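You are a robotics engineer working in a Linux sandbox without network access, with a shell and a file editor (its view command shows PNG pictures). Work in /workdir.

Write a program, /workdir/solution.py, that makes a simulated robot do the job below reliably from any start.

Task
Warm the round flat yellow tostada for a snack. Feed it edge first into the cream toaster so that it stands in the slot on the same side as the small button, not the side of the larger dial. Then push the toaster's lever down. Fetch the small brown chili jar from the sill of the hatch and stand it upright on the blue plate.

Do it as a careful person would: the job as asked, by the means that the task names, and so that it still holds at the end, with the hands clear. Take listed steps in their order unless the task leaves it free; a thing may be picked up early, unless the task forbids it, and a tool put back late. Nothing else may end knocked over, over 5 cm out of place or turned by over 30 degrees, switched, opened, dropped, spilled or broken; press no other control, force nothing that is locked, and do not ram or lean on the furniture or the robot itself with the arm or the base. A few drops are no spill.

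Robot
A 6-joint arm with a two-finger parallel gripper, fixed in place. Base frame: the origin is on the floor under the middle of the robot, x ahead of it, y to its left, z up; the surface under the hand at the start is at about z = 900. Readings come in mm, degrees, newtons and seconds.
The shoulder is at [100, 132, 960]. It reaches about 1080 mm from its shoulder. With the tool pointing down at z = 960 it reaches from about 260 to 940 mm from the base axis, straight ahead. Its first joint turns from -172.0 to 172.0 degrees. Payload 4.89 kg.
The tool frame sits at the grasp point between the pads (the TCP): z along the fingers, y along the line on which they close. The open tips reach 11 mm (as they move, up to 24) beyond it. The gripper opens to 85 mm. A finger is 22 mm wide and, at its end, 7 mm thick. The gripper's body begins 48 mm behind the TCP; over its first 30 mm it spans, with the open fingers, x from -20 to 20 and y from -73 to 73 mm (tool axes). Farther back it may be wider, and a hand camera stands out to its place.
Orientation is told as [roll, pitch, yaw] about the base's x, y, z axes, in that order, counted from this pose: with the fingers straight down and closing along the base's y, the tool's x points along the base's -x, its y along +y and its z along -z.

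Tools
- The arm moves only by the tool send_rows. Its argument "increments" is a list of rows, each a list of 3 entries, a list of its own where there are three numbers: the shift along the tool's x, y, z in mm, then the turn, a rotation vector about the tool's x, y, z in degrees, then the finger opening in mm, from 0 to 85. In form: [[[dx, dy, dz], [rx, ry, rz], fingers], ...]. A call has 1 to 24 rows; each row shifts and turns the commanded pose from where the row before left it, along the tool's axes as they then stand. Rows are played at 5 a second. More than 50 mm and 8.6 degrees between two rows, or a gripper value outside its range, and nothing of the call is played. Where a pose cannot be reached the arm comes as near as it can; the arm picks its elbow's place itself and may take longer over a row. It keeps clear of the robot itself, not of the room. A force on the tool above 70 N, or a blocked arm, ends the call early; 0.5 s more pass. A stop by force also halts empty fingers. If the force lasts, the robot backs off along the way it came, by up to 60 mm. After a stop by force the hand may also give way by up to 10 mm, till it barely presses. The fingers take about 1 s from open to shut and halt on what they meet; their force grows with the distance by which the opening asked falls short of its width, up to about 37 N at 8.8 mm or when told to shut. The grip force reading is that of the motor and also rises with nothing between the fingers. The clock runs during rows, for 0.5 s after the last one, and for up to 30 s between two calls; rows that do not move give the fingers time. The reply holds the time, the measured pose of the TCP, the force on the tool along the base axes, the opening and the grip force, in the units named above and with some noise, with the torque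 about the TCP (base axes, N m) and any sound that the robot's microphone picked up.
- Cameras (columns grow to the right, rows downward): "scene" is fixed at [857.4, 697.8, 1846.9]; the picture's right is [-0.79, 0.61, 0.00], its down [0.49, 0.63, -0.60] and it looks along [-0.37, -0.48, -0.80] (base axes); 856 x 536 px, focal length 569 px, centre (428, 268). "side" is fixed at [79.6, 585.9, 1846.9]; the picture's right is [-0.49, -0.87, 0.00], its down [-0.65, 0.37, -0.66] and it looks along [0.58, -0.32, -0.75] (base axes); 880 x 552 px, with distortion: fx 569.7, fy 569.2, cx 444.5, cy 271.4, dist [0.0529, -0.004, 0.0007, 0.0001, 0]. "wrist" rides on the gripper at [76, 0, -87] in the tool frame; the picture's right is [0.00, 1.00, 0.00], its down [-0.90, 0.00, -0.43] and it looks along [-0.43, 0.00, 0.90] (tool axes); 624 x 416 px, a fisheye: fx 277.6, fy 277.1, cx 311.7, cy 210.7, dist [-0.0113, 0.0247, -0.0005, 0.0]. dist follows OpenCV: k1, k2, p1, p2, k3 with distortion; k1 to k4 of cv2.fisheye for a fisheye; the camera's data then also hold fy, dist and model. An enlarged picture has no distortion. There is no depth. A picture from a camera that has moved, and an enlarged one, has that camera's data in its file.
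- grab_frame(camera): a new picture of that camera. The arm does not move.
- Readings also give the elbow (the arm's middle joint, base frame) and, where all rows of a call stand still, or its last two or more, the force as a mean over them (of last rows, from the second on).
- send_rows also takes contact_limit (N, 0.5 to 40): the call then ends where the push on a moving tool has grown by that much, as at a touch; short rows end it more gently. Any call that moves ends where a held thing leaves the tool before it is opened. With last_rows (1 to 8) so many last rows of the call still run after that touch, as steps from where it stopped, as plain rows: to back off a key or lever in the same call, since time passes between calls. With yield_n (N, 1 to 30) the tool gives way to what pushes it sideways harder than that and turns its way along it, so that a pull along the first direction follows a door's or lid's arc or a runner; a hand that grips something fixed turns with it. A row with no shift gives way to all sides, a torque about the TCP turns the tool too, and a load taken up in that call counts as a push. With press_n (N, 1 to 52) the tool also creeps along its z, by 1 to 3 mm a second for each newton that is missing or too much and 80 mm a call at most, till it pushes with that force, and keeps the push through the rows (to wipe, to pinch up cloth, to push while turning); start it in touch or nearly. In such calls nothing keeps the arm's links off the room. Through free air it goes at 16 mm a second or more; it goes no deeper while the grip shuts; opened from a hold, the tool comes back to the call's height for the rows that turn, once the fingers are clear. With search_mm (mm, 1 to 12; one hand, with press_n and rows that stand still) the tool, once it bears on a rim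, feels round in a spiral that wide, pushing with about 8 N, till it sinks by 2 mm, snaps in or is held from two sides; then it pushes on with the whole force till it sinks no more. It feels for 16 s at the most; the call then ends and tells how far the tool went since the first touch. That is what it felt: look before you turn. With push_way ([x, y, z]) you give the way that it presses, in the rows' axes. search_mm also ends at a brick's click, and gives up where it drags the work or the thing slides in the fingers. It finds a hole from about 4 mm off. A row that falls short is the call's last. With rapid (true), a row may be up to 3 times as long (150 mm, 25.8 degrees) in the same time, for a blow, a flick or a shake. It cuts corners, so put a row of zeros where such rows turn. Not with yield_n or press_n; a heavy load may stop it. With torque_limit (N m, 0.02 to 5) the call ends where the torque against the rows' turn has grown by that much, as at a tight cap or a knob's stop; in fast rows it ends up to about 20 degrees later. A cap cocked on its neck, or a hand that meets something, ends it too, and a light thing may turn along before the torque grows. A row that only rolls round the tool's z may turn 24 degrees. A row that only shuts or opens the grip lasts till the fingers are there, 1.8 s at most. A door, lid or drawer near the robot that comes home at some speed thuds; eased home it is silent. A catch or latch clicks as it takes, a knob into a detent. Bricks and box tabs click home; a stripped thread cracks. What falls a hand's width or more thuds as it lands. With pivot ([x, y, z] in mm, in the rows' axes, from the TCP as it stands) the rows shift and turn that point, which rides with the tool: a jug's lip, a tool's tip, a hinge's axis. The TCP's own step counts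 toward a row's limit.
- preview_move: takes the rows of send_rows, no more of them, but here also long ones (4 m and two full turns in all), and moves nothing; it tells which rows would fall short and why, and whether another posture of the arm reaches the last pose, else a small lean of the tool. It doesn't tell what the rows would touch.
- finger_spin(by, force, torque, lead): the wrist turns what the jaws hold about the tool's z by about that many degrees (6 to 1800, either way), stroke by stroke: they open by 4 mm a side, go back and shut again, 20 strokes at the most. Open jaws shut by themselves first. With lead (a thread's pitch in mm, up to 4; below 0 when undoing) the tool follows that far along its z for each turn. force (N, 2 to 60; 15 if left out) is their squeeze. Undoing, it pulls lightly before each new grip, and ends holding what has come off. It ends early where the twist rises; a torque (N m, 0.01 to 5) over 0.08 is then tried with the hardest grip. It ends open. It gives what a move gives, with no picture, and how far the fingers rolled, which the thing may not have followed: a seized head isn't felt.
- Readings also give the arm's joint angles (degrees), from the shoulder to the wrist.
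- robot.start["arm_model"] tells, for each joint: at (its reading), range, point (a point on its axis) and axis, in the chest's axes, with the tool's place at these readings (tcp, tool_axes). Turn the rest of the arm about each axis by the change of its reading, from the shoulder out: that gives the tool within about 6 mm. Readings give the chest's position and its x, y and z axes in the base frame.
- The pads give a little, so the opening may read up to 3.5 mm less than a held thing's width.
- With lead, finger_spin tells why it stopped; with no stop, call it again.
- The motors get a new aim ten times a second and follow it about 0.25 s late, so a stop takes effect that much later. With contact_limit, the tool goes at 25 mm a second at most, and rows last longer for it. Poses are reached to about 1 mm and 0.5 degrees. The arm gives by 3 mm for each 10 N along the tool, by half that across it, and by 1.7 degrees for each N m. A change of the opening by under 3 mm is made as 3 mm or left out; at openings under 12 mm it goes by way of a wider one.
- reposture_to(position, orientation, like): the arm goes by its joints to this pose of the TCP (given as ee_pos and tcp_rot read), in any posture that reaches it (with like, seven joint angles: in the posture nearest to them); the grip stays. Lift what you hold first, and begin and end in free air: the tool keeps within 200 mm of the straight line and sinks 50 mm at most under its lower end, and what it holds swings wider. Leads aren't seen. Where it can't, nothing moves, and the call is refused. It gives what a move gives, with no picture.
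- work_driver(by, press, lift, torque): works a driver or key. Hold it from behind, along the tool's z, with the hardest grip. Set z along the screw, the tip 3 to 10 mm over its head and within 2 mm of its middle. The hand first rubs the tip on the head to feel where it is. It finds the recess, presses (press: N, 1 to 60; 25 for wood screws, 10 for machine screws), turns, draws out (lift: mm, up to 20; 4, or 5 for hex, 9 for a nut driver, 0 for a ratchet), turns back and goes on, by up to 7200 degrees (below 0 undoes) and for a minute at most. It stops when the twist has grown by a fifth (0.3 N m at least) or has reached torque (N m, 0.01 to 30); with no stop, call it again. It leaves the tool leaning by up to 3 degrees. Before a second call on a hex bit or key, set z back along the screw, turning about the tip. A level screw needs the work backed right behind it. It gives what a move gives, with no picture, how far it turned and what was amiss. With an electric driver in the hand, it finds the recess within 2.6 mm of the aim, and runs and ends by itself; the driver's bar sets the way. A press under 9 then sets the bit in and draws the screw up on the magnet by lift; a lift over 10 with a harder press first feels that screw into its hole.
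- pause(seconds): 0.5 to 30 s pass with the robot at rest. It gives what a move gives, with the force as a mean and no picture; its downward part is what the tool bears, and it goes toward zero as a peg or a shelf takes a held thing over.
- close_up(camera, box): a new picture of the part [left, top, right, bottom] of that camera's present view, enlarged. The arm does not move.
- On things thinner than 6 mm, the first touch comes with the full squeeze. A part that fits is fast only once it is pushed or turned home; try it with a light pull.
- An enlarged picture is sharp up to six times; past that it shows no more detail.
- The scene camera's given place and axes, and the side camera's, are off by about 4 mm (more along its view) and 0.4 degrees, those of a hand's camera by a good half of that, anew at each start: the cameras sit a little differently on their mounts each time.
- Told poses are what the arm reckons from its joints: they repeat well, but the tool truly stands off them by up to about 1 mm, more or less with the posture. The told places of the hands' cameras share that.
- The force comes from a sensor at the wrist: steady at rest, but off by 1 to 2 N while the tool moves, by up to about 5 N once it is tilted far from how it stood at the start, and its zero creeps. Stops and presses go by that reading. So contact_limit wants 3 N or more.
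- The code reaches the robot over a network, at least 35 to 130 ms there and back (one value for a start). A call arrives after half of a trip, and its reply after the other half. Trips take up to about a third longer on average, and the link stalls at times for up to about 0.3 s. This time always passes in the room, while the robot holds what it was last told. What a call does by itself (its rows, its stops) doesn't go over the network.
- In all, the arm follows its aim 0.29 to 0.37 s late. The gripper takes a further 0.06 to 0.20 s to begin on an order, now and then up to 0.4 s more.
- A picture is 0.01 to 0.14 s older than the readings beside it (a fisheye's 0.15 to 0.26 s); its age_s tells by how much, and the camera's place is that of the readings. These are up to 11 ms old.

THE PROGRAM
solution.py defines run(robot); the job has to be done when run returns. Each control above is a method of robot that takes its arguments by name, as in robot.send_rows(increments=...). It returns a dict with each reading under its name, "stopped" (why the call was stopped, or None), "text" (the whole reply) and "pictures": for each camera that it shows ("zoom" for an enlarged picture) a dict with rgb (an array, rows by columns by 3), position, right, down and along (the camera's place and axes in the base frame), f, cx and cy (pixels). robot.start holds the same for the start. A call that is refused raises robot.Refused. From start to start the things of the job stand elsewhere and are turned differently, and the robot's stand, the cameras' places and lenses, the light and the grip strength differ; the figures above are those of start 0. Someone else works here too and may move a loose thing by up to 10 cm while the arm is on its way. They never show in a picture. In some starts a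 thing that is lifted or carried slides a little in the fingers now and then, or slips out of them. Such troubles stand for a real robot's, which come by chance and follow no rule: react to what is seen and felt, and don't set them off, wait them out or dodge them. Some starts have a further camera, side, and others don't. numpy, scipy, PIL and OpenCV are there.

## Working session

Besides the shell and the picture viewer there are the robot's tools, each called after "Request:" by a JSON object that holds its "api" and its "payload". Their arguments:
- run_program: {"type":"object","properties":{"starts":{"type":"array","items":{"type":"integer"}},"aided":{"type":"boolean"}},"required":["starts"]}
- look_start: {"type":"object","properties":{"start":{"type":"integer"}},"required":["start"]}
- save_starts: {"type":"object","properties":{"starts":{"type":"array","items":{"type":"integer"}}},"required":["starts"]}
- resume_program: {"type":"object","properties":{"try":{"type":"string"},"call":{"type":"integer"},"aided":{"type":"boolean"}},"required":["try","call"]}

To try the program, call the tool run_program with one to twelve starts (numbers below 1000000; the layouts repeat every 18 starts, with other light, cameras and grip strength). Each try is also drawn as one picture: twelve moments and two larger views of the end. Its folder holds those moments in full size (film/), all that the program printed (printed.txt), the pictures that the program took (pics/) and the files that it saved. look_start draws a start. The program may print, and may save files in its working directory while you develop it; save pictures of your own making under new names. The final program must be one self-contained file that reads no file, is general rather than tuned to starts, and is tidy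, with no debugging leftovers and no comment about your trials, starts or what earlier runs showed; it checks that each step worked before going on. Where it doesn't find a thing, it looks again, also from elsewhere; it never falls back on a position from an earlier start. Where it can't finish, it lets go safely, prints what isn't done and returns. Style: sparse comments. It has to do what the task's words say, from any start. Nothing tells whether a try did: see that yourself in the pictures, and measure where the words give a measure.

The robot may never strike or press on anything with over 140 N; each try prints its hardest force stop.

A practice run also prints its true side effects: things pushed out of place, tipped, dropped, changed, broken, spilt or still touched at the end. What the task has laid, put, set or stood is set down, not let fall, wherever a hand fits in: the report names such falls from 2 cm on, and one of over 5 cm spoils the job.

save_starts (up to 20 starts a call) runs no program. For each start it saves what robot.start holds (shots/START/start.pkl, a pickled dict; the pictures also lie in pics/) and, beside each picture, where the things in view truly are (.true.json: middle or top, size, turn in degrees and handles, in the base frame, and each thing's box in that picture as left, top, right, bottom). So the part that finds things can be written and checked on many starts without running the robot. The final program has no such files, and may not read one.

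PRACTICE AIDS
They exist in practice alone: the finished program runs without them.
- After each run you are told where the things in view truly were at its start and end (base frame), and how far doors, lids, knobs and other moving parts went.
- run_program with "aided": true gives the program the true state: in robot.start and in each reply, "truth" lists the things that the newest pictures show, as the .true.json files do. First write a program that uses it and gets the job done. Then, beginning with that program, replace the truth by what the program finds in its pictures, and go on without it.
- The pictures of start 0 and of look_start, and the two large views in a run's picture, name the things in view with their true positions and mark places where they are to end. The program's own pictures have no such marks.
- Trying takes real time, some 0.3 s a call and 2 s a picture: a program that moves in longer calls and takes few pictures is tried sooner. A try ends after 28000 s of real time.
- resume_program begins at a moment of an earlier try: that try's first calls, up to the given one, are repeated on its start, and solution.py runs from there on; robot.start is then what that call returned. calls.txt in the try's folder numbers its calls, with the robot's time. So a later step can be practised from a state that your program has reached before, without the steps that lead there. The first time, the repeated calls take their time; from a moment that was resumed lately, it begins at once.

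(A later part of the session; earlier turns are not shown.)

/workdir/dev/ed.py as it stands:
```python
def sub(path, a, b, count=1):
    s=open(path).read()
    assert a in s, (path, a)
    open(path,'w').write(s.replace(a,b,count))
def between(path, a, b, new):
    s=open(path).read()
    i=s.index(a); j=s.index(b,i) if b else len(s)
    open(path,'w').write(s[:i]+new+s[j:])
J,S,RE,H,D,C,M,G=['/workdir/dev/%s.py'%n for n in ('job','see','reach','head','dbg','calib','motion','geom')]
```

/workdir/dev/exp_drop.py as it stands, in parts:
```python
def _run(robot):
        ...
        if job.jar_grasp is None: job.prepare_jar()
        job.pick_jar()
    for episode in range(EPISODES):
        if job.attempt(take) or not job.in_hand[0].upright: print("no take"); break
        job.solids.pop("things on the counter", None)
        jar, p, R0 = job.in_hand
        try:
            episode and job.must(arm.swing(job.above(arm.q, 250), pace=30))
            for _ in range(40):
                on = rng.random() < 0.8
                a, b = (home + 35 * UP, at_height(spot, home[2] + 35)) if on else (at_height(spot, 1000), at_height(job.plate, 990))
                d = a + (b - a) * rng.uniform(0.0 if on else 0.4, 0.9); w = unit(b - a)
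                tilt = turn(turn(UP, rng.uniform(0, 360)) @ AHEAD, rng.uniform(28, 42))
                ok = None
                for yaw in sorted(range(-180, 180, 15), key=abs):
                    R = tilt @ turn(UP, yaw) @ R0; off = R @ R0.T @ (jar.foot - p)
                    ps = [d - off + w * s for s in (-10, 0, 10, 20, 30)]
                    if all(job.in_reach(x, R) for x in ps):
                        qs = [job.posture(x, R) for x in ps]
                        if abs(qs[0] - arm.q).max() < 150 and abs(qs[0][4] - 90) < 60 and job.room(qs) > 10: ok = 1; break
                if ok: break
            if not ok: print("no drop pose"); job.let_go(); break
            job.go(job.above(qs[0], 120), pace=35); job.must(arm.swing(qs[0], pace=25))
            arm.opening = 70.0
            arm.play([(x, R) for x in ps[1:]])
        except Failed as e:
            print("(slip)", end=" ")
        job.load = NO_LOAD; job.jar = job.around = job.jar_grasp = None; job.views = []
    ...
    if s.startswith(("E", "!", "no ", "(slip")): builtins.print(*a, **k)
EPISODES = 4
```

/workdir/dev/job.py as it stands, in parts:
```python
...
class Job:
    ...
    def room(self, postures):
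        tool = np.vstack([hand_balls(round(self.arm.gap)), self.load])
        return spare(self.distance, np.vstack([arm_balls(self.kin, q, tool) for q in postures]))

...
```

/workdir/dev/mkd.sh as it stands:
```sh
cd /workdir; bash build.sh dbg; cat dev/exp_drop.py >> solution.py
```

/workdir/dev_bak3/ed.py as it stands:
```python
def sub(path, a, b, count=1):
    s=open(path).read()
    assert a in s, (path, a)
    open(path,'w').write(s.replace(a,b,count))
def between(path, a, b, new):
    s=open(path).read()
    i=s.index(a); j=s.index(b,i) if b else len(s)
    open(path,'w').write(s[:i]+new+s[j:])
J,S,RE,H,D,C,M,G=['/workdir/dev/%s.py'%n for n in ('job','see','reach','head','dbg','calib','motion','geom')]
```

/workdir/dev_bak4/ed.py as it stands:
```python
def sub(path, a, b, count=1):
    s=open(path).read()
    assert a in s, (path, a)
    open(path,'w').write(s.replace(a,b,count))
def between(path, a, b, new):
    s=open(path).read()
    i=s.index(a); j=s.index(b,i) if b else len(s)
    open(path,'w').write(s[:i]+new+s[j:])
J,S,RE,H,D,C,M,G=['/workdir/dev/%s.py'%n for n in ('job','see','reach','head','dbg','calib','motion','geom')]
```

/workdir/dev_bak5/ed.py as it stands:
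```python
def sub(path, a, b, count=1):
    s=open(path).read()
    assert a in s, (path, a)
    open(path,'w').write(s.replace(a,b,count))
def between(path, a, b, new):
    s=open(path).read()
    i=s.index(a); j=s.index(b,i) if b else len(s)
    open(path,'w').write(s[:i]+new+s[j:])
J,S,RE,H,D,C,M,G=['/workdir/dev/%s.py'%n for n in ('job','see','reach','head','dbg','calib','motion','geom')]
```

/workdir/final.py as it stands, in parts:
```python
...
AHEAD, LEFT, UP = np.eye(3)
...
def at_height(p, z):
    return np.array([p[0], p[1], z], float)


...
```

Request:
{"api": "run_program", "payload": {"starts": [2,4,7,8,9,11,15,17], "aided": true}}

```text
start 2: the program ran to its end; ended at 691 s after 319 calls; force stops 0; side effects: chili jar o1 tipped; chili jar o1 on the floor; picture: runs/040_start2/film.png
truly, at the start (base frame, mm): dry tostada middle [709.0, -93.0, 902.0], turned 58.0 degrees; toaster lever middle [885.0, 64.0, 1026.0], slid to -0.0 (shut 0.0, open 76.0); chili jar middle [598.0, 663.0, 1107.0], turned 140.0 degrees; lunch plate middle [692.0, 223.0, 912.0], turned -72.0 degrees
truly, at the end (base frame, mm): dry tostada middle [709.0, -93.0, 902.0], turned 58.0 degrees; toaster lever middle [885.0, 64.0, 1026.0], slid to -0.0 (shut 0.0, open 76.0); chili jar middle [365.0, 528.0, 23.0], turned -56.0 degrees; lunch plate middle [691.0, 223.0, 912.0], turned -71.0 degrees; black wooden block middle [425.0, 838.0, 1197.0], turned 135.0 degrees
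truly, parts that move: toaster lever slides from 0 (shut) to 76 (open) mm: -0 at the start, -0 to -0 on the way, -0 at the end; toaster browning dial turns from 0 (shut) to 250 (open) degrees: 100 at the start, 100 to 100 on the way, 100 at the end; toaster cancel button slides from 0 (shut) to 2 (open) mm: -0 at the start, -0 to -0 on the way, -0 at the end; top baking drawer slides from 0 (shut) to 400 (open) mm: 0 at the start, 0 to 0 on the way, 0 at the end
!pick_jar@170 the hand meets something beside the jar; !pick_jar@223 the hand meets something beside the jar; E0 (93.3 203.6 928)/89 -> ok 184s@115 [-13.   3.  30.]
E1 (362 427.1 1107)/0 -> ok 72s@356 [ 1. -3. 30.]
!survey@567 the jar is not seen; !survey@614 a viewpoint is out of reach; !survey@689 the jar is not seen; E2 (79.9 695.1 23)/89 -> the jar is not seen 196s@494 [-326.  305. -889.]

start 4: the program ran to its end; ended at 336 s after 164 calls; force stops 0; side effects: chili jar o1 tipped; chili jar o1 on the floor; chili jar o1 was dropped, not set down; picture: runs/040_start4/film.png
truly, at the start (base frame, mm): dry tostada middle [581.0, -214.0, 902.0], turned -153.0 degrees; toaster lever middle [849.0, -42.0, 1026.0], slid to -0.0 (shut 0.0, open 76.0); chili jar middle [648.0, 631.0, 1107.0], turned 105.0 degrees; lunch plate middle [556.0, 114.0, 912.0], turned -61.0 degrees
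truly, at the end (base frame, mm): dry tostada middle [581.0, -214.0, 902.0], turned -153.0 degrees; toaster lever middle [849.0, -42.0, 1026.0], slid to -0.0 (shut 0.0, open 76.0); chili jar middle [401.0, 241.0, 23.0], turned -129.0 degrees; lunch plate middle [556.0, 113.0, 912.0], turned -61.0 degrees; black wooden block middle [451.0, 751.0, 1197.0], turned 135.0 degrees
truly, parts that move: toaster lever slides from 0 (shut) to 76 (open) mm: -0 at the start, -0 to -0 on the way, -0 at the end; toaster browning dial turns from 0 (shut) to 250 (open) degrees: 100 at the start, 100 to 100 on the way, 100 at the end; toaster cancel button slides from 0 (shut) to 2 (open) mm: -0 at the start, -0 to -0 on the way, -0 at the end; top baking drawer slides from 0 (shut) to 400 (open) mm: 0 at the start, 0 to 0 on the way, 0 at the end
!survey@206 the jar is not seen; !survey@254 a viewpoint is out of reach; !survey@334 the jar is not seen; E0 (2.1 516.9 23)/89 -> the jar is not seen 205s@131 [-155.  128. -889.]

start 7: the program ran to its end; ended at 455 s after 207 calls; force stops 0; side effects: chili jar o1 tipped; chili jar o1 was dropped, not set down; chili jar was let fall 9 cm into its place; picture: runs/040_start7/film.png
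truly, at the start (base frame, mm): dry tostada middle [622.0, -16.0, 902.0], turned -32.0 degrees; toaster lever middle [849.0, 100.0, 1026.0], slid to -0.0 (shut 0.0, open 76.0); chili jar middle [530.0, 817.0, 1107.0], turned 129.0 degrees; lunch plate middle [599.0, 286.0, 912.0], turned -25.0 degrees
truly, at the end (base frame, mm): dry tostada middle [622.0, -16.0, 902.0], turned -32.0 degrees; toaster lever middle [849.0, 100.0, 1026.0], slid to -0.0 (shut 0.0, open 76.0); chili jar middle [746.0, 465.0, 922.0], turned -8.0 degrees; lunch plate middle [598.0, 284.0, 912.0], turned -25.0 degrees; vinegar bottle middle [554.0, 745.0, 1145.0], turned -45.0 degrees; black wooden block middle [451.0, 893.0, 1197.0], turned 135.0 degrees; yellow tin middle [700.0, 672.0, 1090.0], turned 135.0 degrees
truly, parts that move: toaster lever slides from 0 (shut) to 76 (open) mm: -0 at the start, -0 to -0 on the way, -0 at the end; toaster browning dial turns from 0 (shut) to 250 (open) degrees: 100 at the start, 100 to 100 on the way, 100 at the end; toaster cancel button slides from 0 (shut) to 2 (open) mm: -0 at the start, -0 to -0 on the way, -0 at the end; top baking drawer slides from 0 (shut) to 400 (open) mm: 0 at the start, 0 to 0 on the way, 0 at the end
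E0 (83.4 287.1 928)/89 -> ok 79s@125 [-3.  0. 30.]
!make_room@291 there is no room for the hand at the jar; !make_room@316 there is no room for the hand at the jar; !make_room@342 there is no room for the hand at the jar; !make_room@368 there is no room for the hand at the jar; !make_room@393 there is no room for the hand at the jar; !make_room@419 there is no room for the hand at the jar; E1 (304.1 330.9 922)/89 -> there is no room for the hand at the jar 173s@261 [148. 181.  10.]

start 8: the program ran to its end; ended at 543 s after 250 calls; force stops 0; side effects: none; picture: runs/040_start8/film.png
truly, at the start (base frame, mm): dry tostada middle [750.0, -151.0, 902.0], turned 75.0 degrees; toaster lever middle [849.0, 29.0, 1026.0], slid to -0.0 (shut 0.0, open 76.0); chili jar middle [654.0, 508.0, 1107.0], turned 42.0 degrees; lunch plate middle [520.0, 163.0, 912.0], turned 125.0 degrees
truly, at the end (base frame, mm): dry tostada middle [750.0, -151.0, 902.0], turned 75.0 degrees; toaster lever middle [849.0, 29.0, 1026.0], slid to -0.0 (shut 0.0, open 76.0); chili jar middle [520.0, 162.0, 942.0], turned -41.0 degrees; lunch plate middle [520.0, 163.0, 912.0], turned 125.0 degrees; toaster cancel button middle [753.0, -25.0, 938.0], slid to -0.0 (shut 0.0, open 2.0); toaster browning dial middle [793.0, -70.0, 938.0], turned to 100.0 degrees (shut 0.0, open 250.0); toaster middle [871.0, 51.0, 995.0], turned -45.0 degrees; plastic cup middle [873.0, 357.0, 1140.0], turned 135.0 degrees
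truly, parts that move: toaster lever slides from 0 (shut) to 76 (open) mm: -0 at the start, -0 to -0 on the way, -0 at the end; toaster browning dial turns from 0 (shut) to 250 (open) degrees: 100 at the start, 100 to 100 on the way, 100 at the end; toaster cancel button slides from 0 (shut) to 2 (open) mm: -0 at the start, -0 to -0 on the way, -0 at the end; top school drawer slides from 0 (shut) to 400 (open) mm: 0 at the start, 0 to 0 on the way, 0 at the end; top baking drawer slides from 0 (shut) to 400 (open) mm: 0 at the start, 0 to 0 on the way, 0 at the end
E0 (338 444.1 1107)/0 -> ok 74s@84 [ 0. -1. 30.]
E1 (362.7 430.6 1107)/0 -> ok 73s@212 [-3.  2. 30.]
E2 (331.6 463.2 1107)/0 -> ok 73s@342 [ 1.  0. 30.]
E3 (330.9 466.7 1107)/0 -> ok 72s@470 [ 0. -1. 30.]

start 9: the program ran to its end; ended at 857 s after 372 calls; force stops 0; side effects: chili jar o1 was dropped, not set down; chili jar was let fall 8 cm into its place; picture: runs/040_start9/film.png
truly, at the start (base frame, mm): dry tostada middle [660.0, -115.0, 902.0], turned -69.0 degrees; left toaster slot top [851.0, 71.0, 1020.0], turned 45.0 degrees; toaster lever middle [849.0, 29.0, 1026.0], slid to -0.0 (shut 0.0, open 76.0); chili jar middle [641.0, 747.0, 1107.0], turned 30.0 degrees; lunch plate middle [630.0, 156.0, 912.0], turned 139.0 degrees
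truly, at the end (base frame, mm): dry tostada middle [660.0, -115.0, 902.0], turned -69.0 degrees; left toaster slot top [851.0, 71.0, 1020.0], turned 45.0 degrees; toaster lever middle [849.0, 29.0, 1026.0], slid to -0.0 (shut 0.0, open 76.0); chili jar middle [617.0, 157.0, 942.0], turned 26.0 degrees; lunch plate middle [621.0, 155.0, 912.0], turned 139.0 degrees; plastic cup middle [873.0, 357.0, 1140.0], turned 135.0 degrees; toaster middle [871.0, 51.0, 995.0], turned -45.0 degrees; toaster browning dial middle [793.0, -70.0, 938.0], turned to 100.0 degrees (shut 0.0, open 250.0); art brush middle [977.0, 274.0, 1208.0], turned 134.0 degrees; vinegar bottle middle [591.0, 591.0, 1145.0], turned -45.0 degrees; art brush middle [992.0, 217.0, 1208.0], turned 135.0 degrees
truly, parts that move: toaster lever slides from 0 (shut) to 76 (open) mm: -0 at the start, -0 to -0 on the way, -0 at the end; toaster cancel button slides from 0 (shut) to 2 (open) mm: -0 at the start, -0 to -0 on the way, -0 at the end; toaster browning dial turns from 0 (shut) to 250 (open) degrees: 100 at the start, 100 to 100 on the way, 100 at the end
E0 (231.9 329.5 937)/0 -> ok 73s@120 [-7.  0. 30.]
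!pick_jar@380 row 10: the held thing left the tool; the ; !carry_off@436 row 6: the held thing left the tool; the c; E1 (227 277.9 923)/89 -> ok 271s@252 [-1. -5. 30.]
E2 (230.5 280 923)/89 -> ok 134s@595 [-2.  1. 30.]
E3 (222 335.2 937)/0 -> ok 72s@784 [-4.  2. 30.]

start 11: the program ran to its end; ended at 638 s after 285 calls; force stops 0; side effects: none; picture: runs/040_start11/film.png
truly, at the start (base frame, mm): dry tostada middle [644.0, -122.0, 902.0], turned -153.0 degrees; left toaster slot top [887.0, 106.0, 1020.0], turned 45.0 degrees; toaster lever middle [885.0, 64.0, 1026.0], slid to -0.0 (shut 0.0, open 76.0); chili jar middle [696.0, 742.0, 1107.0], turned -146.0 degrees; lunch plate middle [657.0, 193.0, 912.0], turned 149.0 degrees
truly, at the end (base frame, mm): dry tostada middle [644.0, -122.0, 902.0], turned -153.0 degrees; left toaster slot top [887.0, 106.0, 1020.0], turned 45.0 degrees; toaster lever middle [885.0, 64.0, 1026.0], slid to -0.0 (shut 0.0, open 76.0); chili jar middle [655.0, 190.0, 942.0], turned 100.0 degrees; lunch plate middle [657.0, 193.0, 912.0], turned 149.0 degrees; vinegar bottle middle [576.0, 672.0, 1145.0], turned -47.0 degrees; black wooden block middle [505.0, 838.0, 1197.0], turned 135.0 degrees; yellow tin middle [735.0, 636.0, 1090.0], turned 135.0 degrees
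truly, parts that move: toaster lever slides from 0 (shut) to 76 (open) mm: -0 at the start, -0 to -0 on the way, -0 at the end; toaster browning dial turns from 0 (shut) to 250 (open) degrees: 100 at the start, 100 to 100 on the way, 100 at the end; toaster cancel button slides from 0 (shut) to 2 (open) mm: -0 at the start, -0 to -0 on the way, -0 at the end; top school drawer slides from 0 (shut) to 400 (open) mm: 0 at the start, 0 to 0 on the way, 0 at the end; top baking drawer slides from 0 (shut) to 400 (open) mm: 0 at the start, 0 to 0 on the way, 0 at the end
E0 (217.1 301.9 937)/0 -> ok 74s@154 [-3.  1. 30.]
E1 (229.8 347.2 937)/0 -> ok 73s@284 [-5.  0. 30.]
E2 (219.2 311.1 937)/0 -> ok 73s@415 [-8.  0. 30.]
E3 (233.3 340.8 937)/0 -> ok 72s@546 [-2. -3. 30.]

start 15: the program ran to its end; ended at 627 s after 286 calls; force stops 0; side effects: chili jar o1 was dropped, not set down; chili jar was let fall 10 cm into its place; picture: runs/040_start15/film.png
truly, at the start (base frame, mm): dry tostada middle [713.0, -179.0, 902.0], turned 31.0 degrees; toaster lever middle [849.0, 29.0, 1026.0], slid to -0.0 (shut 0.0, open 76.0); chili jar middle [502.0, 684.0, 1107.0], turned 47.0 degrees; lunch plate middle [590.0, 155.0, 912.0], turned 40.0 degrees
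truly, at the end (base frame, mm): dry tostada middle [713.0, -179.0, 902.0], turned 31.0 degrees; toaster lever middle [849.0, 29.0, 1026.0], slid to -0.0 (shut 0.0, open 76.0); chili jar middle [587.0, 155.0, 942.0], turned -153.0 degrees; lunch plate middle [590.0, 155.0, 912.0], turned 40.0 degrees; toaster cancel button middle [753.0, -25.0, 938.0], slid to -0.0 (shut 0.0, open 2.0); plastic cup middle [873.0, 357.0, 1140.0], turned 135.0 degrees; toaster middle [871.0, 51.0, 995.0], turned -45.0 degrees; toaster browning dial middle [793.0, -70.0, 938.0], turned to 100.0 degrees (shut 0.0, open 250.0); art brush middle [977.0, 274.0, 1208.0], turned 134.0 degrees
truly, parts that move: toaster lever slides from 0 (shut) to 76 (open) mm: -0 at the start, -0 to -0 on the way, -0 at the end; toaster cancel button slides from 0 (shut) to 2 (open) mm: -0 at the start, -0 to -0 on the way, -0 at the end; toaster browning dial turns from 0 (shut) to 250 (open) degrees: 100 at the start, 100 to 100 on the way, 100 at the end; top baking drawer slides from 0 (shut) to 400 (open) mm: 0 at the start, 0 to 0 on the way, 0 at the end
E0 (217.8 306.9 923)/89 -> ok 132s@110 [-5. -5. 30.]
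E1 (-2.1 287.8 928)/89 -> ok 77s@296 [-4.  3. 30.]
E2 (147.1 336.6 937)/0 -> ok 70s@431 [-2. -3. 30.]
E3 (58 295.6 942)/0 -> ok 71s@556 [-3.  0. 30.]

start 17: the program ran to its end; ended at 603 s after 270 calls; force stops 0; side effects: chili jar o1 was dropped, not set down; chili jar was let fall 14 cm into its place; picture: runs/040_start17/film.png
truly, at the start (base frame, mm): dry tostada middle [660.0, -187.0, 902.0], turned -7.0 degrees; left toaster slot top [851.0, 71.0, 1020.0], turned 45.0 degrees; toaster lever middle [849.0, 29.0, 1026.0], slid to -0.0 (shut 0.0, open 76.0); chili jar middle [626.0, 670.0, 1107.0], turned 47.0 degrees; lunch plate middle [621.0, 187.0, 912.0], turned -95.0 degrees
truly, at the end (base frame, mm): dry tostada middle [660.0, -187.0, 902.0], turned -7.0 degrees; left toaster slot top [851.0, 71.0, 1020.0], turned 45.0 degrees; toaster lever middle [849.0, 29.0, 1026.0], slid to -0.0 (shut 0.0, open 76.0); chili jar middle [617.0, 189.0, 942.0], turned 101.0 degrees; lunch plate middle [621.0, 187.0, 912.0], turned -95.0 degrees; plastic cup middle [873.0, 357.0, 1140.0], turned 135.0 degrees; toaster cancel button middle [753.0, -25.0, 938.0], slid to -0.0 (shut 0.0, open 2.0); toaster middle [871.0, 51.0, 995.0], turned -45.0 degrees; art brush middle [977.0, 274.0, 1208.0], turned 134.0 degrees; toaster browning dial middle [793.0, -70.0, 938.0], turned to 100.0 degrees (shut 0.0, open 250.0); art brush middle [992.0, 217.0, 1208.0], turned 135.0 degrees; small steel pot middle [969.0, 346.0, 1103.0], turned 135.0 degrees; yellow tin middle [700.0, 601.0, 1090.0], turned 135.0 degrees
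truly, parts that move: toaster lever slides from 0 (shut) to 76 (open) mm: -0 at the start, -0 to -0 on the way, -0 at the end; toaster cancel button slides from 0 (shut) to 2 (open) mm: -0 at the start, -0 to -0 on the way, -0 at the end; toaster browning dial turns from 0 (shut) to 250 (open) degrees: 100 at the start, 100 to 100 on the way, 100 at the end; top school drawer slides from 0 (shut) to 400 (open) mm: 0 at the start, 0 to 0 on the way, 0 at the end; top baking drawer slides from 0 (shut) to 400 (open) mm: 0 at the start, 0 to 0 on the way, 0 at the end
!pick_jar@152 row 10: the held thing left the tool; the ; E0 (111 273.7 942)/0 -> ok 122s@94 [ 3. -3. 30.]
E1 (215 321 937)/0 -> ok 71s@274 [-3. -2. 30.]
(slip) E2 (87 241.1 927)/89 -> ok 80s@392 [ 0.  1. 30.]
E3 (212.1 350.7 937)/0 -> ok 73s@530 [-4.  2. 30.]
```

```bash
cd /workdir; rm -rf dev_bak5; cp -r dev dev_bak5; cat > /tmp/e7.py <<'E'
exec(open('/workdir/dev/ed.py').read())
X='/workdir/dev/exp_drop.py'
sub(X,"on = rng.random() < 0.8","on = True")
sub(X,"(home + 35 * UP, at_height(spot, home[2] + 35))","(home + 48 * UP, at_height(spot, home[2] + 48))")
sub(X,"rng.uniform(28, 42)","rng.uniform(42, 60)")
sub(X,"for _ in range(40):","for _ in range(150):")
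sub(X,"job.room(qs) > 10","job.room(qs) > 8")
sub(X,"rng.uniform(0.0 if on else 0.4, 0.9)","rng.uniform(0.1, 0.85)")
sub(X,"EPISODES = 4","EPISODES = 3")
E
python /tmp/e7.py; bash dev/mkd.sh
```

```text
(no output)
```

Request:
{"api": "run_program", "payload": {"starts": [0,2,4,7,12,13,16,17], "aided": true}}

```text
start 0: the program ran to its end; ended at 236 s after 124 calls; force stops 0; side effects: chili jar o1 tipped; chili jar o1 on the floor; chili jar o1 was dropped, not set down; picture: runs/041_start0/film.png
truly, at the start (base frame, mm): dry tostada middle [665.0, -40.0, 902.0], turned 41.0 degrees; toaster lever middle [849.0, 29.0, 1026.0], slid to -0.0 (shut 0.0, open 76.0); chili jar middle [547.0, 640.0, 1107.0], turned -81.0 degrees; lunch plate middle [572.0, 182.0, 912.0], turned 149.0 degrees
truly, at the end (base frame, mm): dry tostada middle [665.0, -40.0, 902.0], turned 41.0 degrees; toaster lever middle [849.0, 29.0, 1026.0], slid to -0.0 (shut 0.0, open 76.0); chili jar middle [-132.0, 383.0, 23.0], turned 162.0 degrees; lunch plate middle [572.0, 182.0, 912.0], turned 149.0 degrees
truly, parts that move: toaster lever slides from 0 (shut) to 76 (open) mm: -0 at the start, -0 to -0 on the way, -0 at the end; toaster browning dial turns from 0 (shut) to 250 (open) degrees: 100 at the start, 100 to 100 on the way, 100 at the end; toaster cancel button slides from 0 (shut) to 2 (open) mm: -0 at the start, -0 to -0 on the way, -0 at the end
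!survey@160 the jar is not seen; !survey@234 the jar is not seen; E0 (-324.6 944 23)/89 -> the jar is not seen 150s@86 [-704.  201. -889.]

start 2: the program ran to its end; ended at 724 s after 339 calls; force stops 0; side effects: none; picture: runs/041_start2/film.png
truly, at the start (base frame, mm): dry tostada middle [709.0, -93.0, 902.0], turned 58.0 degrees; toaster lever middle [885.0, 64.0, 1026.0], slid to -0.0 (shut 0.0, open 76.0); chili jar middle [598.0, 663.0, 1107.0], turned 140.0 degrees; lunch plate middle [692.0, 223.0, 912.0], turned -72.0 degrees
truly, at the end (base frame, mm): dry tostada middle [709.0, -93.0, 902.0], turned 58.0 degrees; toaster lever middle [885.0, 64.0, 1026.0], slid to -0.0 (shut 0.0, open 76.0); chili jar middle [688.0, 224.0, 942.0], turned 165.0 degrees; lunch plate middle [697.0, 220.0, 912.0], turned -63.0 degrees; plastic cup middle [909.0, 392.0, 1140.0], turned 135.0 degrees; toaster middle [907.0, 86.0, 995.0], turned -45.0 degrees; art brush middle [1013.0, 309.0, 1208.0], turned 134.0 degrees; art brush middle [1027.0, 252.0, 1208.0], turned 135.0 degrees; small steel pot middle [1004.0, 382.0, 1103.0], turned 135.0 degrees; brush pot middle [1054.0, 290.0, 1130.0], turned 135.0 degrees; toaster browning dial middle [828.0, -34.0, 938.0], turned to 100.0 degrees (shut 0.0, open 250.0); yellow tin middle [735.0, 636.0, 1090.0], turned 135.0 degrees; art brush middle [1061.0, 335.0, 1208.0], turned 137.0 degrees; art brush middle [1080.0, 252.0, 1208.0], turned 136.0 degrees
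truly, parts that move: toaster lever slides from 0 (shut) to 76 (open) mm: -0 at the start, -0 to -0 on the way, -0 at the end; toaster browning dial turns from 0 (shut) to 250 (open) degrees: 100 at the start, 100 to 100 on the way, 100 at the end; toaster cancel button slides from 0 (shut) to 2 (open) mm: -0 at the start, -0 to -0 on the way, -0 at the end; top baking drawer slides from 0 (shut) to 400 (open) mm: 0 at the start, 0 to 0 on the way, 0 at the end
!pick_jar@147 row 9: the held thing left the tool; the c; !carry_off@237 row 5: the held thing left the tool; the c; E0 (328.1 548.7 1093)/89 -> ok 224s@94 [-7. 11. 30.]
!carry_off@432 row 14: the held thing left the tool; the ; E1 (415.1 419.3 1093)/89 -> ok 203s@375 [-3.  3. 30.]
E2 (357.1 403.8 1107)/0 -> ok 85s@638 [-9.  4. 30.]

start 4: the program ran to its end; ended at 97 s after 45 calls; force stops 0; side effects: none; picture: runs/041_start4/film.png
truly, at the start (base frame, mm): dry tostada middle [581.0, -214.0, 902.0], turned -153.0 degrees; toaster lever middle [849.0, -42.0, 1026.0], slid to -0.0 (shut 0.0, open 76.0); chili jar middle [648.0, 631.0, 1107.0], turned 105.0 degrees; lunch plate middle [556.0, 114.0, 912.0], turned -61.0 degrees
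truly, at the end (base frame, mm): dry tostada middle [581.0, -214.0, 902.0], turned -153.0 degrees; toaster lever middle [849.0, -42.0, 1026.0], slid to -0.0 (shut 0.0, open 76.0); chili jar middle [646.0, 629.0, 1107.0], turned 105.0 degrees; lunch plate middle [556.0, 114.0, 912.0], turned -61.0 degrees; vinegar bottle middle [555.0, 605.0, 1145.0], turned -45.0 degrees; black wooden block middle [451.0, 751.0, 1197.0], turned 135.0 degrees; yellow tin middle [700.0, 530.0, 1090.0], turned 135.0 degrees
truly, parts that move: toaster lever slides from 0 (shut) to 76 (open) mm: -0 at the start, -0 to -0 on the way, -0 at the end; toaster browning dial turns from 0 (shut) to 250 (open) degrees: 100 at the start, 100 to 100 on the way, 100 at the end; toaster cancel button slides from 0 (shut) to 2 (open) mm: -0 at the start, -0 to -0 on the way, -0 at the end
no drop pose

start 7: the program ran to its end; ended at 130 s after 63 calls; force stops 0; side effects: none; picture: runs/041_start7/film.png
truly, at the start (base frame, mm): dry tostada middle [622.0, -16.0, 902.0], turned -32.0 degrees; toaster lever middle [849.0, 100.0, 1026.0], slid to -0.0 (shut 0.0, open 76.0); chili jar middle [530.0, 817.0, 1107.0], turned 129.0 degrees; lunch plate middle [599.0, 286.0, 912.0], turned -25.0 degrees
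truly, at the end (base frame, mm): dry tostada middle [622.0, -16.0, 902.0], turned -32.0 degrees; toaster lever middle [849.0, 100.0, 1026.0], slid to -0.0 (shut 0.0, open 76.0); chili jar middle [529.0, 816.0, 1107.0], turned 128.0 degrees; lunch plate middle [599.0, 286.0, 912.0], turned -25.0 degrees; vinegar bottle middle [558.0, 745.0, 1145.0], turned -43.0 degrees; black wooden block middle [451.0, 893.0, 1197.0], turned 135.0 degrees; yellow tin middle [700.0, 672.0, 1090.0], turned 135.0 degrees
truly, parts that move: toaster lever slides from 0 (shut) to 76 (open) mm: -0 at the start, -0 to -0 on the way, -0 at the end; toaster browning dial turns from 0 (shut) to 250 (open) degrees: 100 at the start, 100 to 100 on the way, 100 at the end; toaster cancel button slides from 0 (shut) to 2 (open) mm: -0 at the start, -0 to -0 on the way, -0 at the end
no drop pose

start 12: the program ran to its end; ended at 538 s after 242 calls; force stops 0; side effects: none; picture: runs/041_start12/film.png
truly, at the start (base frame, mm): dry tostada middle [677.0, -183.0, 902.0], turned 43.0 degrees; toaster lever middle [885.0, 64.0, 1026.0], slid to -0.0 (shut 0.0, open 76.0); chili jar middle [699.0, 728.0, 1107.0], turned 46.0 degrees; lunch plate middle [663.0, 216.0, 912.0], turned -103.0 degrees
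truly, at the end (base frame, mm): dry tostada middle [677.0, -183.0, 902.0], turned 43.0 degrees; left toaster slot top [887.0, 106.0, 1020.0], turned 45.0 degrees; toaster lever middle [885.0, 64.0, 1026.0], slid to -0.0 (shut 0.0, open 76.0); chili jar middle [665.0, 214.0, 942.0], turned -41.0 degrees; lunch plate middle [663.0, 216.0, 912.0], turned -103.0 degrees; plastic cup middle [909.0, 392.0, 1140.0], turned 135.0 degrees; vinegar bottle middle [613.0, 641.0, 1145.0], turned -45.0 degrees; yellow tin middle [735.0, 637.0, 1090.0], turned 135.0 degrees; small steel pot middle [1004.0, 382.0, 1103.0], turned 135.0 degrees; art brush middle [1013.0, 309.0, 1208.0], turned 134.0 degrees; toaster middle [907.0, 86.0, 995.0], turned -45.0 degrees; art brush middle [1027.0, 252.0, 1208.0], turned 135.0 degrees; brush pot middle [1054.0, 290.0, 1130.0], turned 135.0 degrees
truly, parts that move: toaster lever slides from 0 (shut) to 76 (open) mm: -0 at the start, -0 to -0 on the way, -0 at the end; toaster browning dial turns from 0 (shut) to 250 (open) degrees: 100 at the start, 100 to 100 on the way, 100 at the end; toaster cancel button slides from 0 (shut) to 2 (open) mm: -0 at the start, -0 to -0 on the way, -0 at the end; top baking drawer slides from 0 (shut) to 400 (open) mm: 0 at the start, 0 to 0 on the way, 0 at the end
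E0 (332.3 444.1 1093)/89 -> ok 75s@108 [ 3. -1. 30.]
E1 (468.8 392.4 1093)/89 -> ok 170s@234 [-5.  4. 30.]
E2 (332.3 459.6 1093)/89 -> ok 76s@461 [ 2. -2. 30.]

start 13: the program ran to its end; ended at 123 s after 59 calls; force stops 0; side effects: none; picture: runs/041_start13/film.png
truly, at the start (base frame, mm): dry tostada middle [795.0, -158.0, 902.0], turned -24.0 degrees; toaster lever middle [885.0, 64.0, 1026.0], slid to -0.0 (shut 0.0, open 76.0); chili jar middle [706.0, 754.0, 1107.0], turned 89.0 degrees; lunch plate middle [554.0, 139.0, 912.0], turned 72.0 degrees
truly, at the end (base frame, mm): dry tostada middle [795.0, -158.0, 902.0], turned -24.0 degrees; toaster lever middle [885.0, 64.0, 1026.0], slid to -0.0 (shut 0.0, open 76.0); chili jar middle [701.0, 747.0, 1107.0], turned 80.0 degrees; lunch plate middle [554.0, 139.0, 912.0], turned 72.0 degrees; black wooden block middle [531.0, 813.0, 1197.0], turned 135.0 degrees; vinegar bottle middle [597.0, 655.0, 1145.0], turned -45.0 degrees; yellow tin middle [735.0, 636.0, 1090.0], turned 135.0 degrees
truly, parts that move: toaster lever slides from 0 (shut) to 76 (open) mm: -0 at the start, -0 to -0 on the way, -0 at the end; toaster browning dial turns from 0 (shut) to 250 (open) degrees: 100 at the start, 100 to 100 on the way, 100 at the end; toaster cancel button slides from 0 (shut) to 2 (open) mm: -0 at the start, -0 to -0 on the way, -0 at the end; top school drawer slides from 0 (shut) to 400 (open) mm: 0 at the start, 0 to 0 on the way, 0 at the end
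no drop pose

start 16: the program ran to its end; ended at 113 s after 53 calls; force stops 0; side effects: none; picture: runs/041_start16/film.png
truly, at the start (base frame, mm): dry tostada middle [715.0, -131.0, 902.0], turned 140.0 degrees; toaster lever middle [885.0, 64.0, 1026.0], slid to -0.0 (shut 0.0, open 76.0); chili jar middle [692.0, 760.0, 1107.0], turned -107.0 degrees; lunch plate middle [637.0, 262.0, 912.0], turned -50.0 degrees
truly, at the end (base frame, mm): dry tostada middle [715.0, -131.0, 902.0], turned 140.0 degrees; toaster lever middle [885.0, 64.0, 1026.0], slid to -0.0 (shut 0.0, open 76.0); chili jar middle [690.0, 758.0, 1107.0], turned -106.0 degrees; lunch plate middle [637.0, 262.0, 912.0], turned -50.0 degrees; black wooden block middle [521.0, 822.0, 1197.0], turned 135.0 degrees; vinegar bottle middle [607.0, 642.0, 1145.0], turned -45.0 degrees; yellow tin middle [735.0, 636.0, 1090.0], turned 135.0 degrees
truly, parts that move: toaster lever slides from 0 (shut) to 76 (open) mm: -0 at the start, -0 to -0 on the way, -0 at the end; toaster browning dial turns from 0 (shut) to 250 (open) degrees: 100 at the start, 100 to 100 on the way, 100 at the end; toaster cancel button slides from 0 (shut) to 2 (open) mm: -0 at the start, -0 to -0 on the way, -0 at the end; top school drawer slides from 0 (shut) to 400 (open) mm: 0 at the start, 0 to 0 on the way, 0 at the end
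no drop pose

start 17: the program ran to its end; ended at 92 s after 45 calls; force stops 0; side effects: none; picture: runs/041_start17/film.png
truly, at the start (base frame, mm): dry tostada middle [660.0, -187.0, 902.0], turned -7.0 degrees; left toaster slot top [851.0, 71.0, 1020.0], turned 45.0 degrees; toaster lever middle [849.0, 29.0, 1026.0], slid to -0.0 (shut 0.0, open 76.0); chili jar middle [626.0, 670.0, 1107.0], turned 47.0 degrees; lunch plate middle [621.0, 187.0, 912.0], turned -95.0 degrees
truly, at the end (base frame, mm): dry tostada middle [660.0, -187.0, 902.0], turned -7.0 degrees; left toaster slot top [851.0, 71.0, 1020.0], turned 45.0 degrees; toaster lever middle [849.0, 29.0, 1026.0], slid to -0.0 (shut 0.0, open 76.0); chili jar middle [624.0, 669.0, 1107.0], turned 47.0 degrees; lunch plate middle [621.0, 187.0, 912.0], turned -95.0 degrees; vinegar bottle middle [513.0, 675.0, 1145.0], turned -45.0 degrees; black wooden block middle [408.0, 822.0, 1197.0], turned 135.0 degrees; yellow tin middle [700.0, 601.0, 1090.0], turned 135.0 degrees
truly, parts that move: toaster lever slides from 0 (shut) to 76 (open) mm: -0 at the start, -0 to -0 on the way, -0 at the end; toaster cancel button slides from 0 (shut) to 2 (open) mm: -0 at the start, -0 to -0 on the way, -0 at the end; toaster browning dial turns from 0 (shut) to 250 (open) degrees: 100 at the start, 100 to 100 on the way, 100 at the end; top school drawer slides from 0 (shut) to 400 (open) mm: 0 at the start, 0 to 0 on the way, 0 at the end
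no drop pose
```

```bash
cd /workdir && cat build.sh && bash build.sh && cmp solution.py final.py; grep -n "print(" solution.py; wc -l solution.py; python dev/lint.py 2>&1 | tail -5
```

```text
cd /workdir; cat dev/{head,geom,aim,motion,see,calib,reach,depth,job}.py > final.py
if [ "$1" = dbg ]; then cat final.py dev/dbg.py > solution.py; else cp final.py solution.py; fi
python dev/lint.py; python -c "import ast;ast.parse(open('/workdir/solution.py').read())"
1550:            print(f"Not done: {what} ({why}).")
1550 solution.py
```

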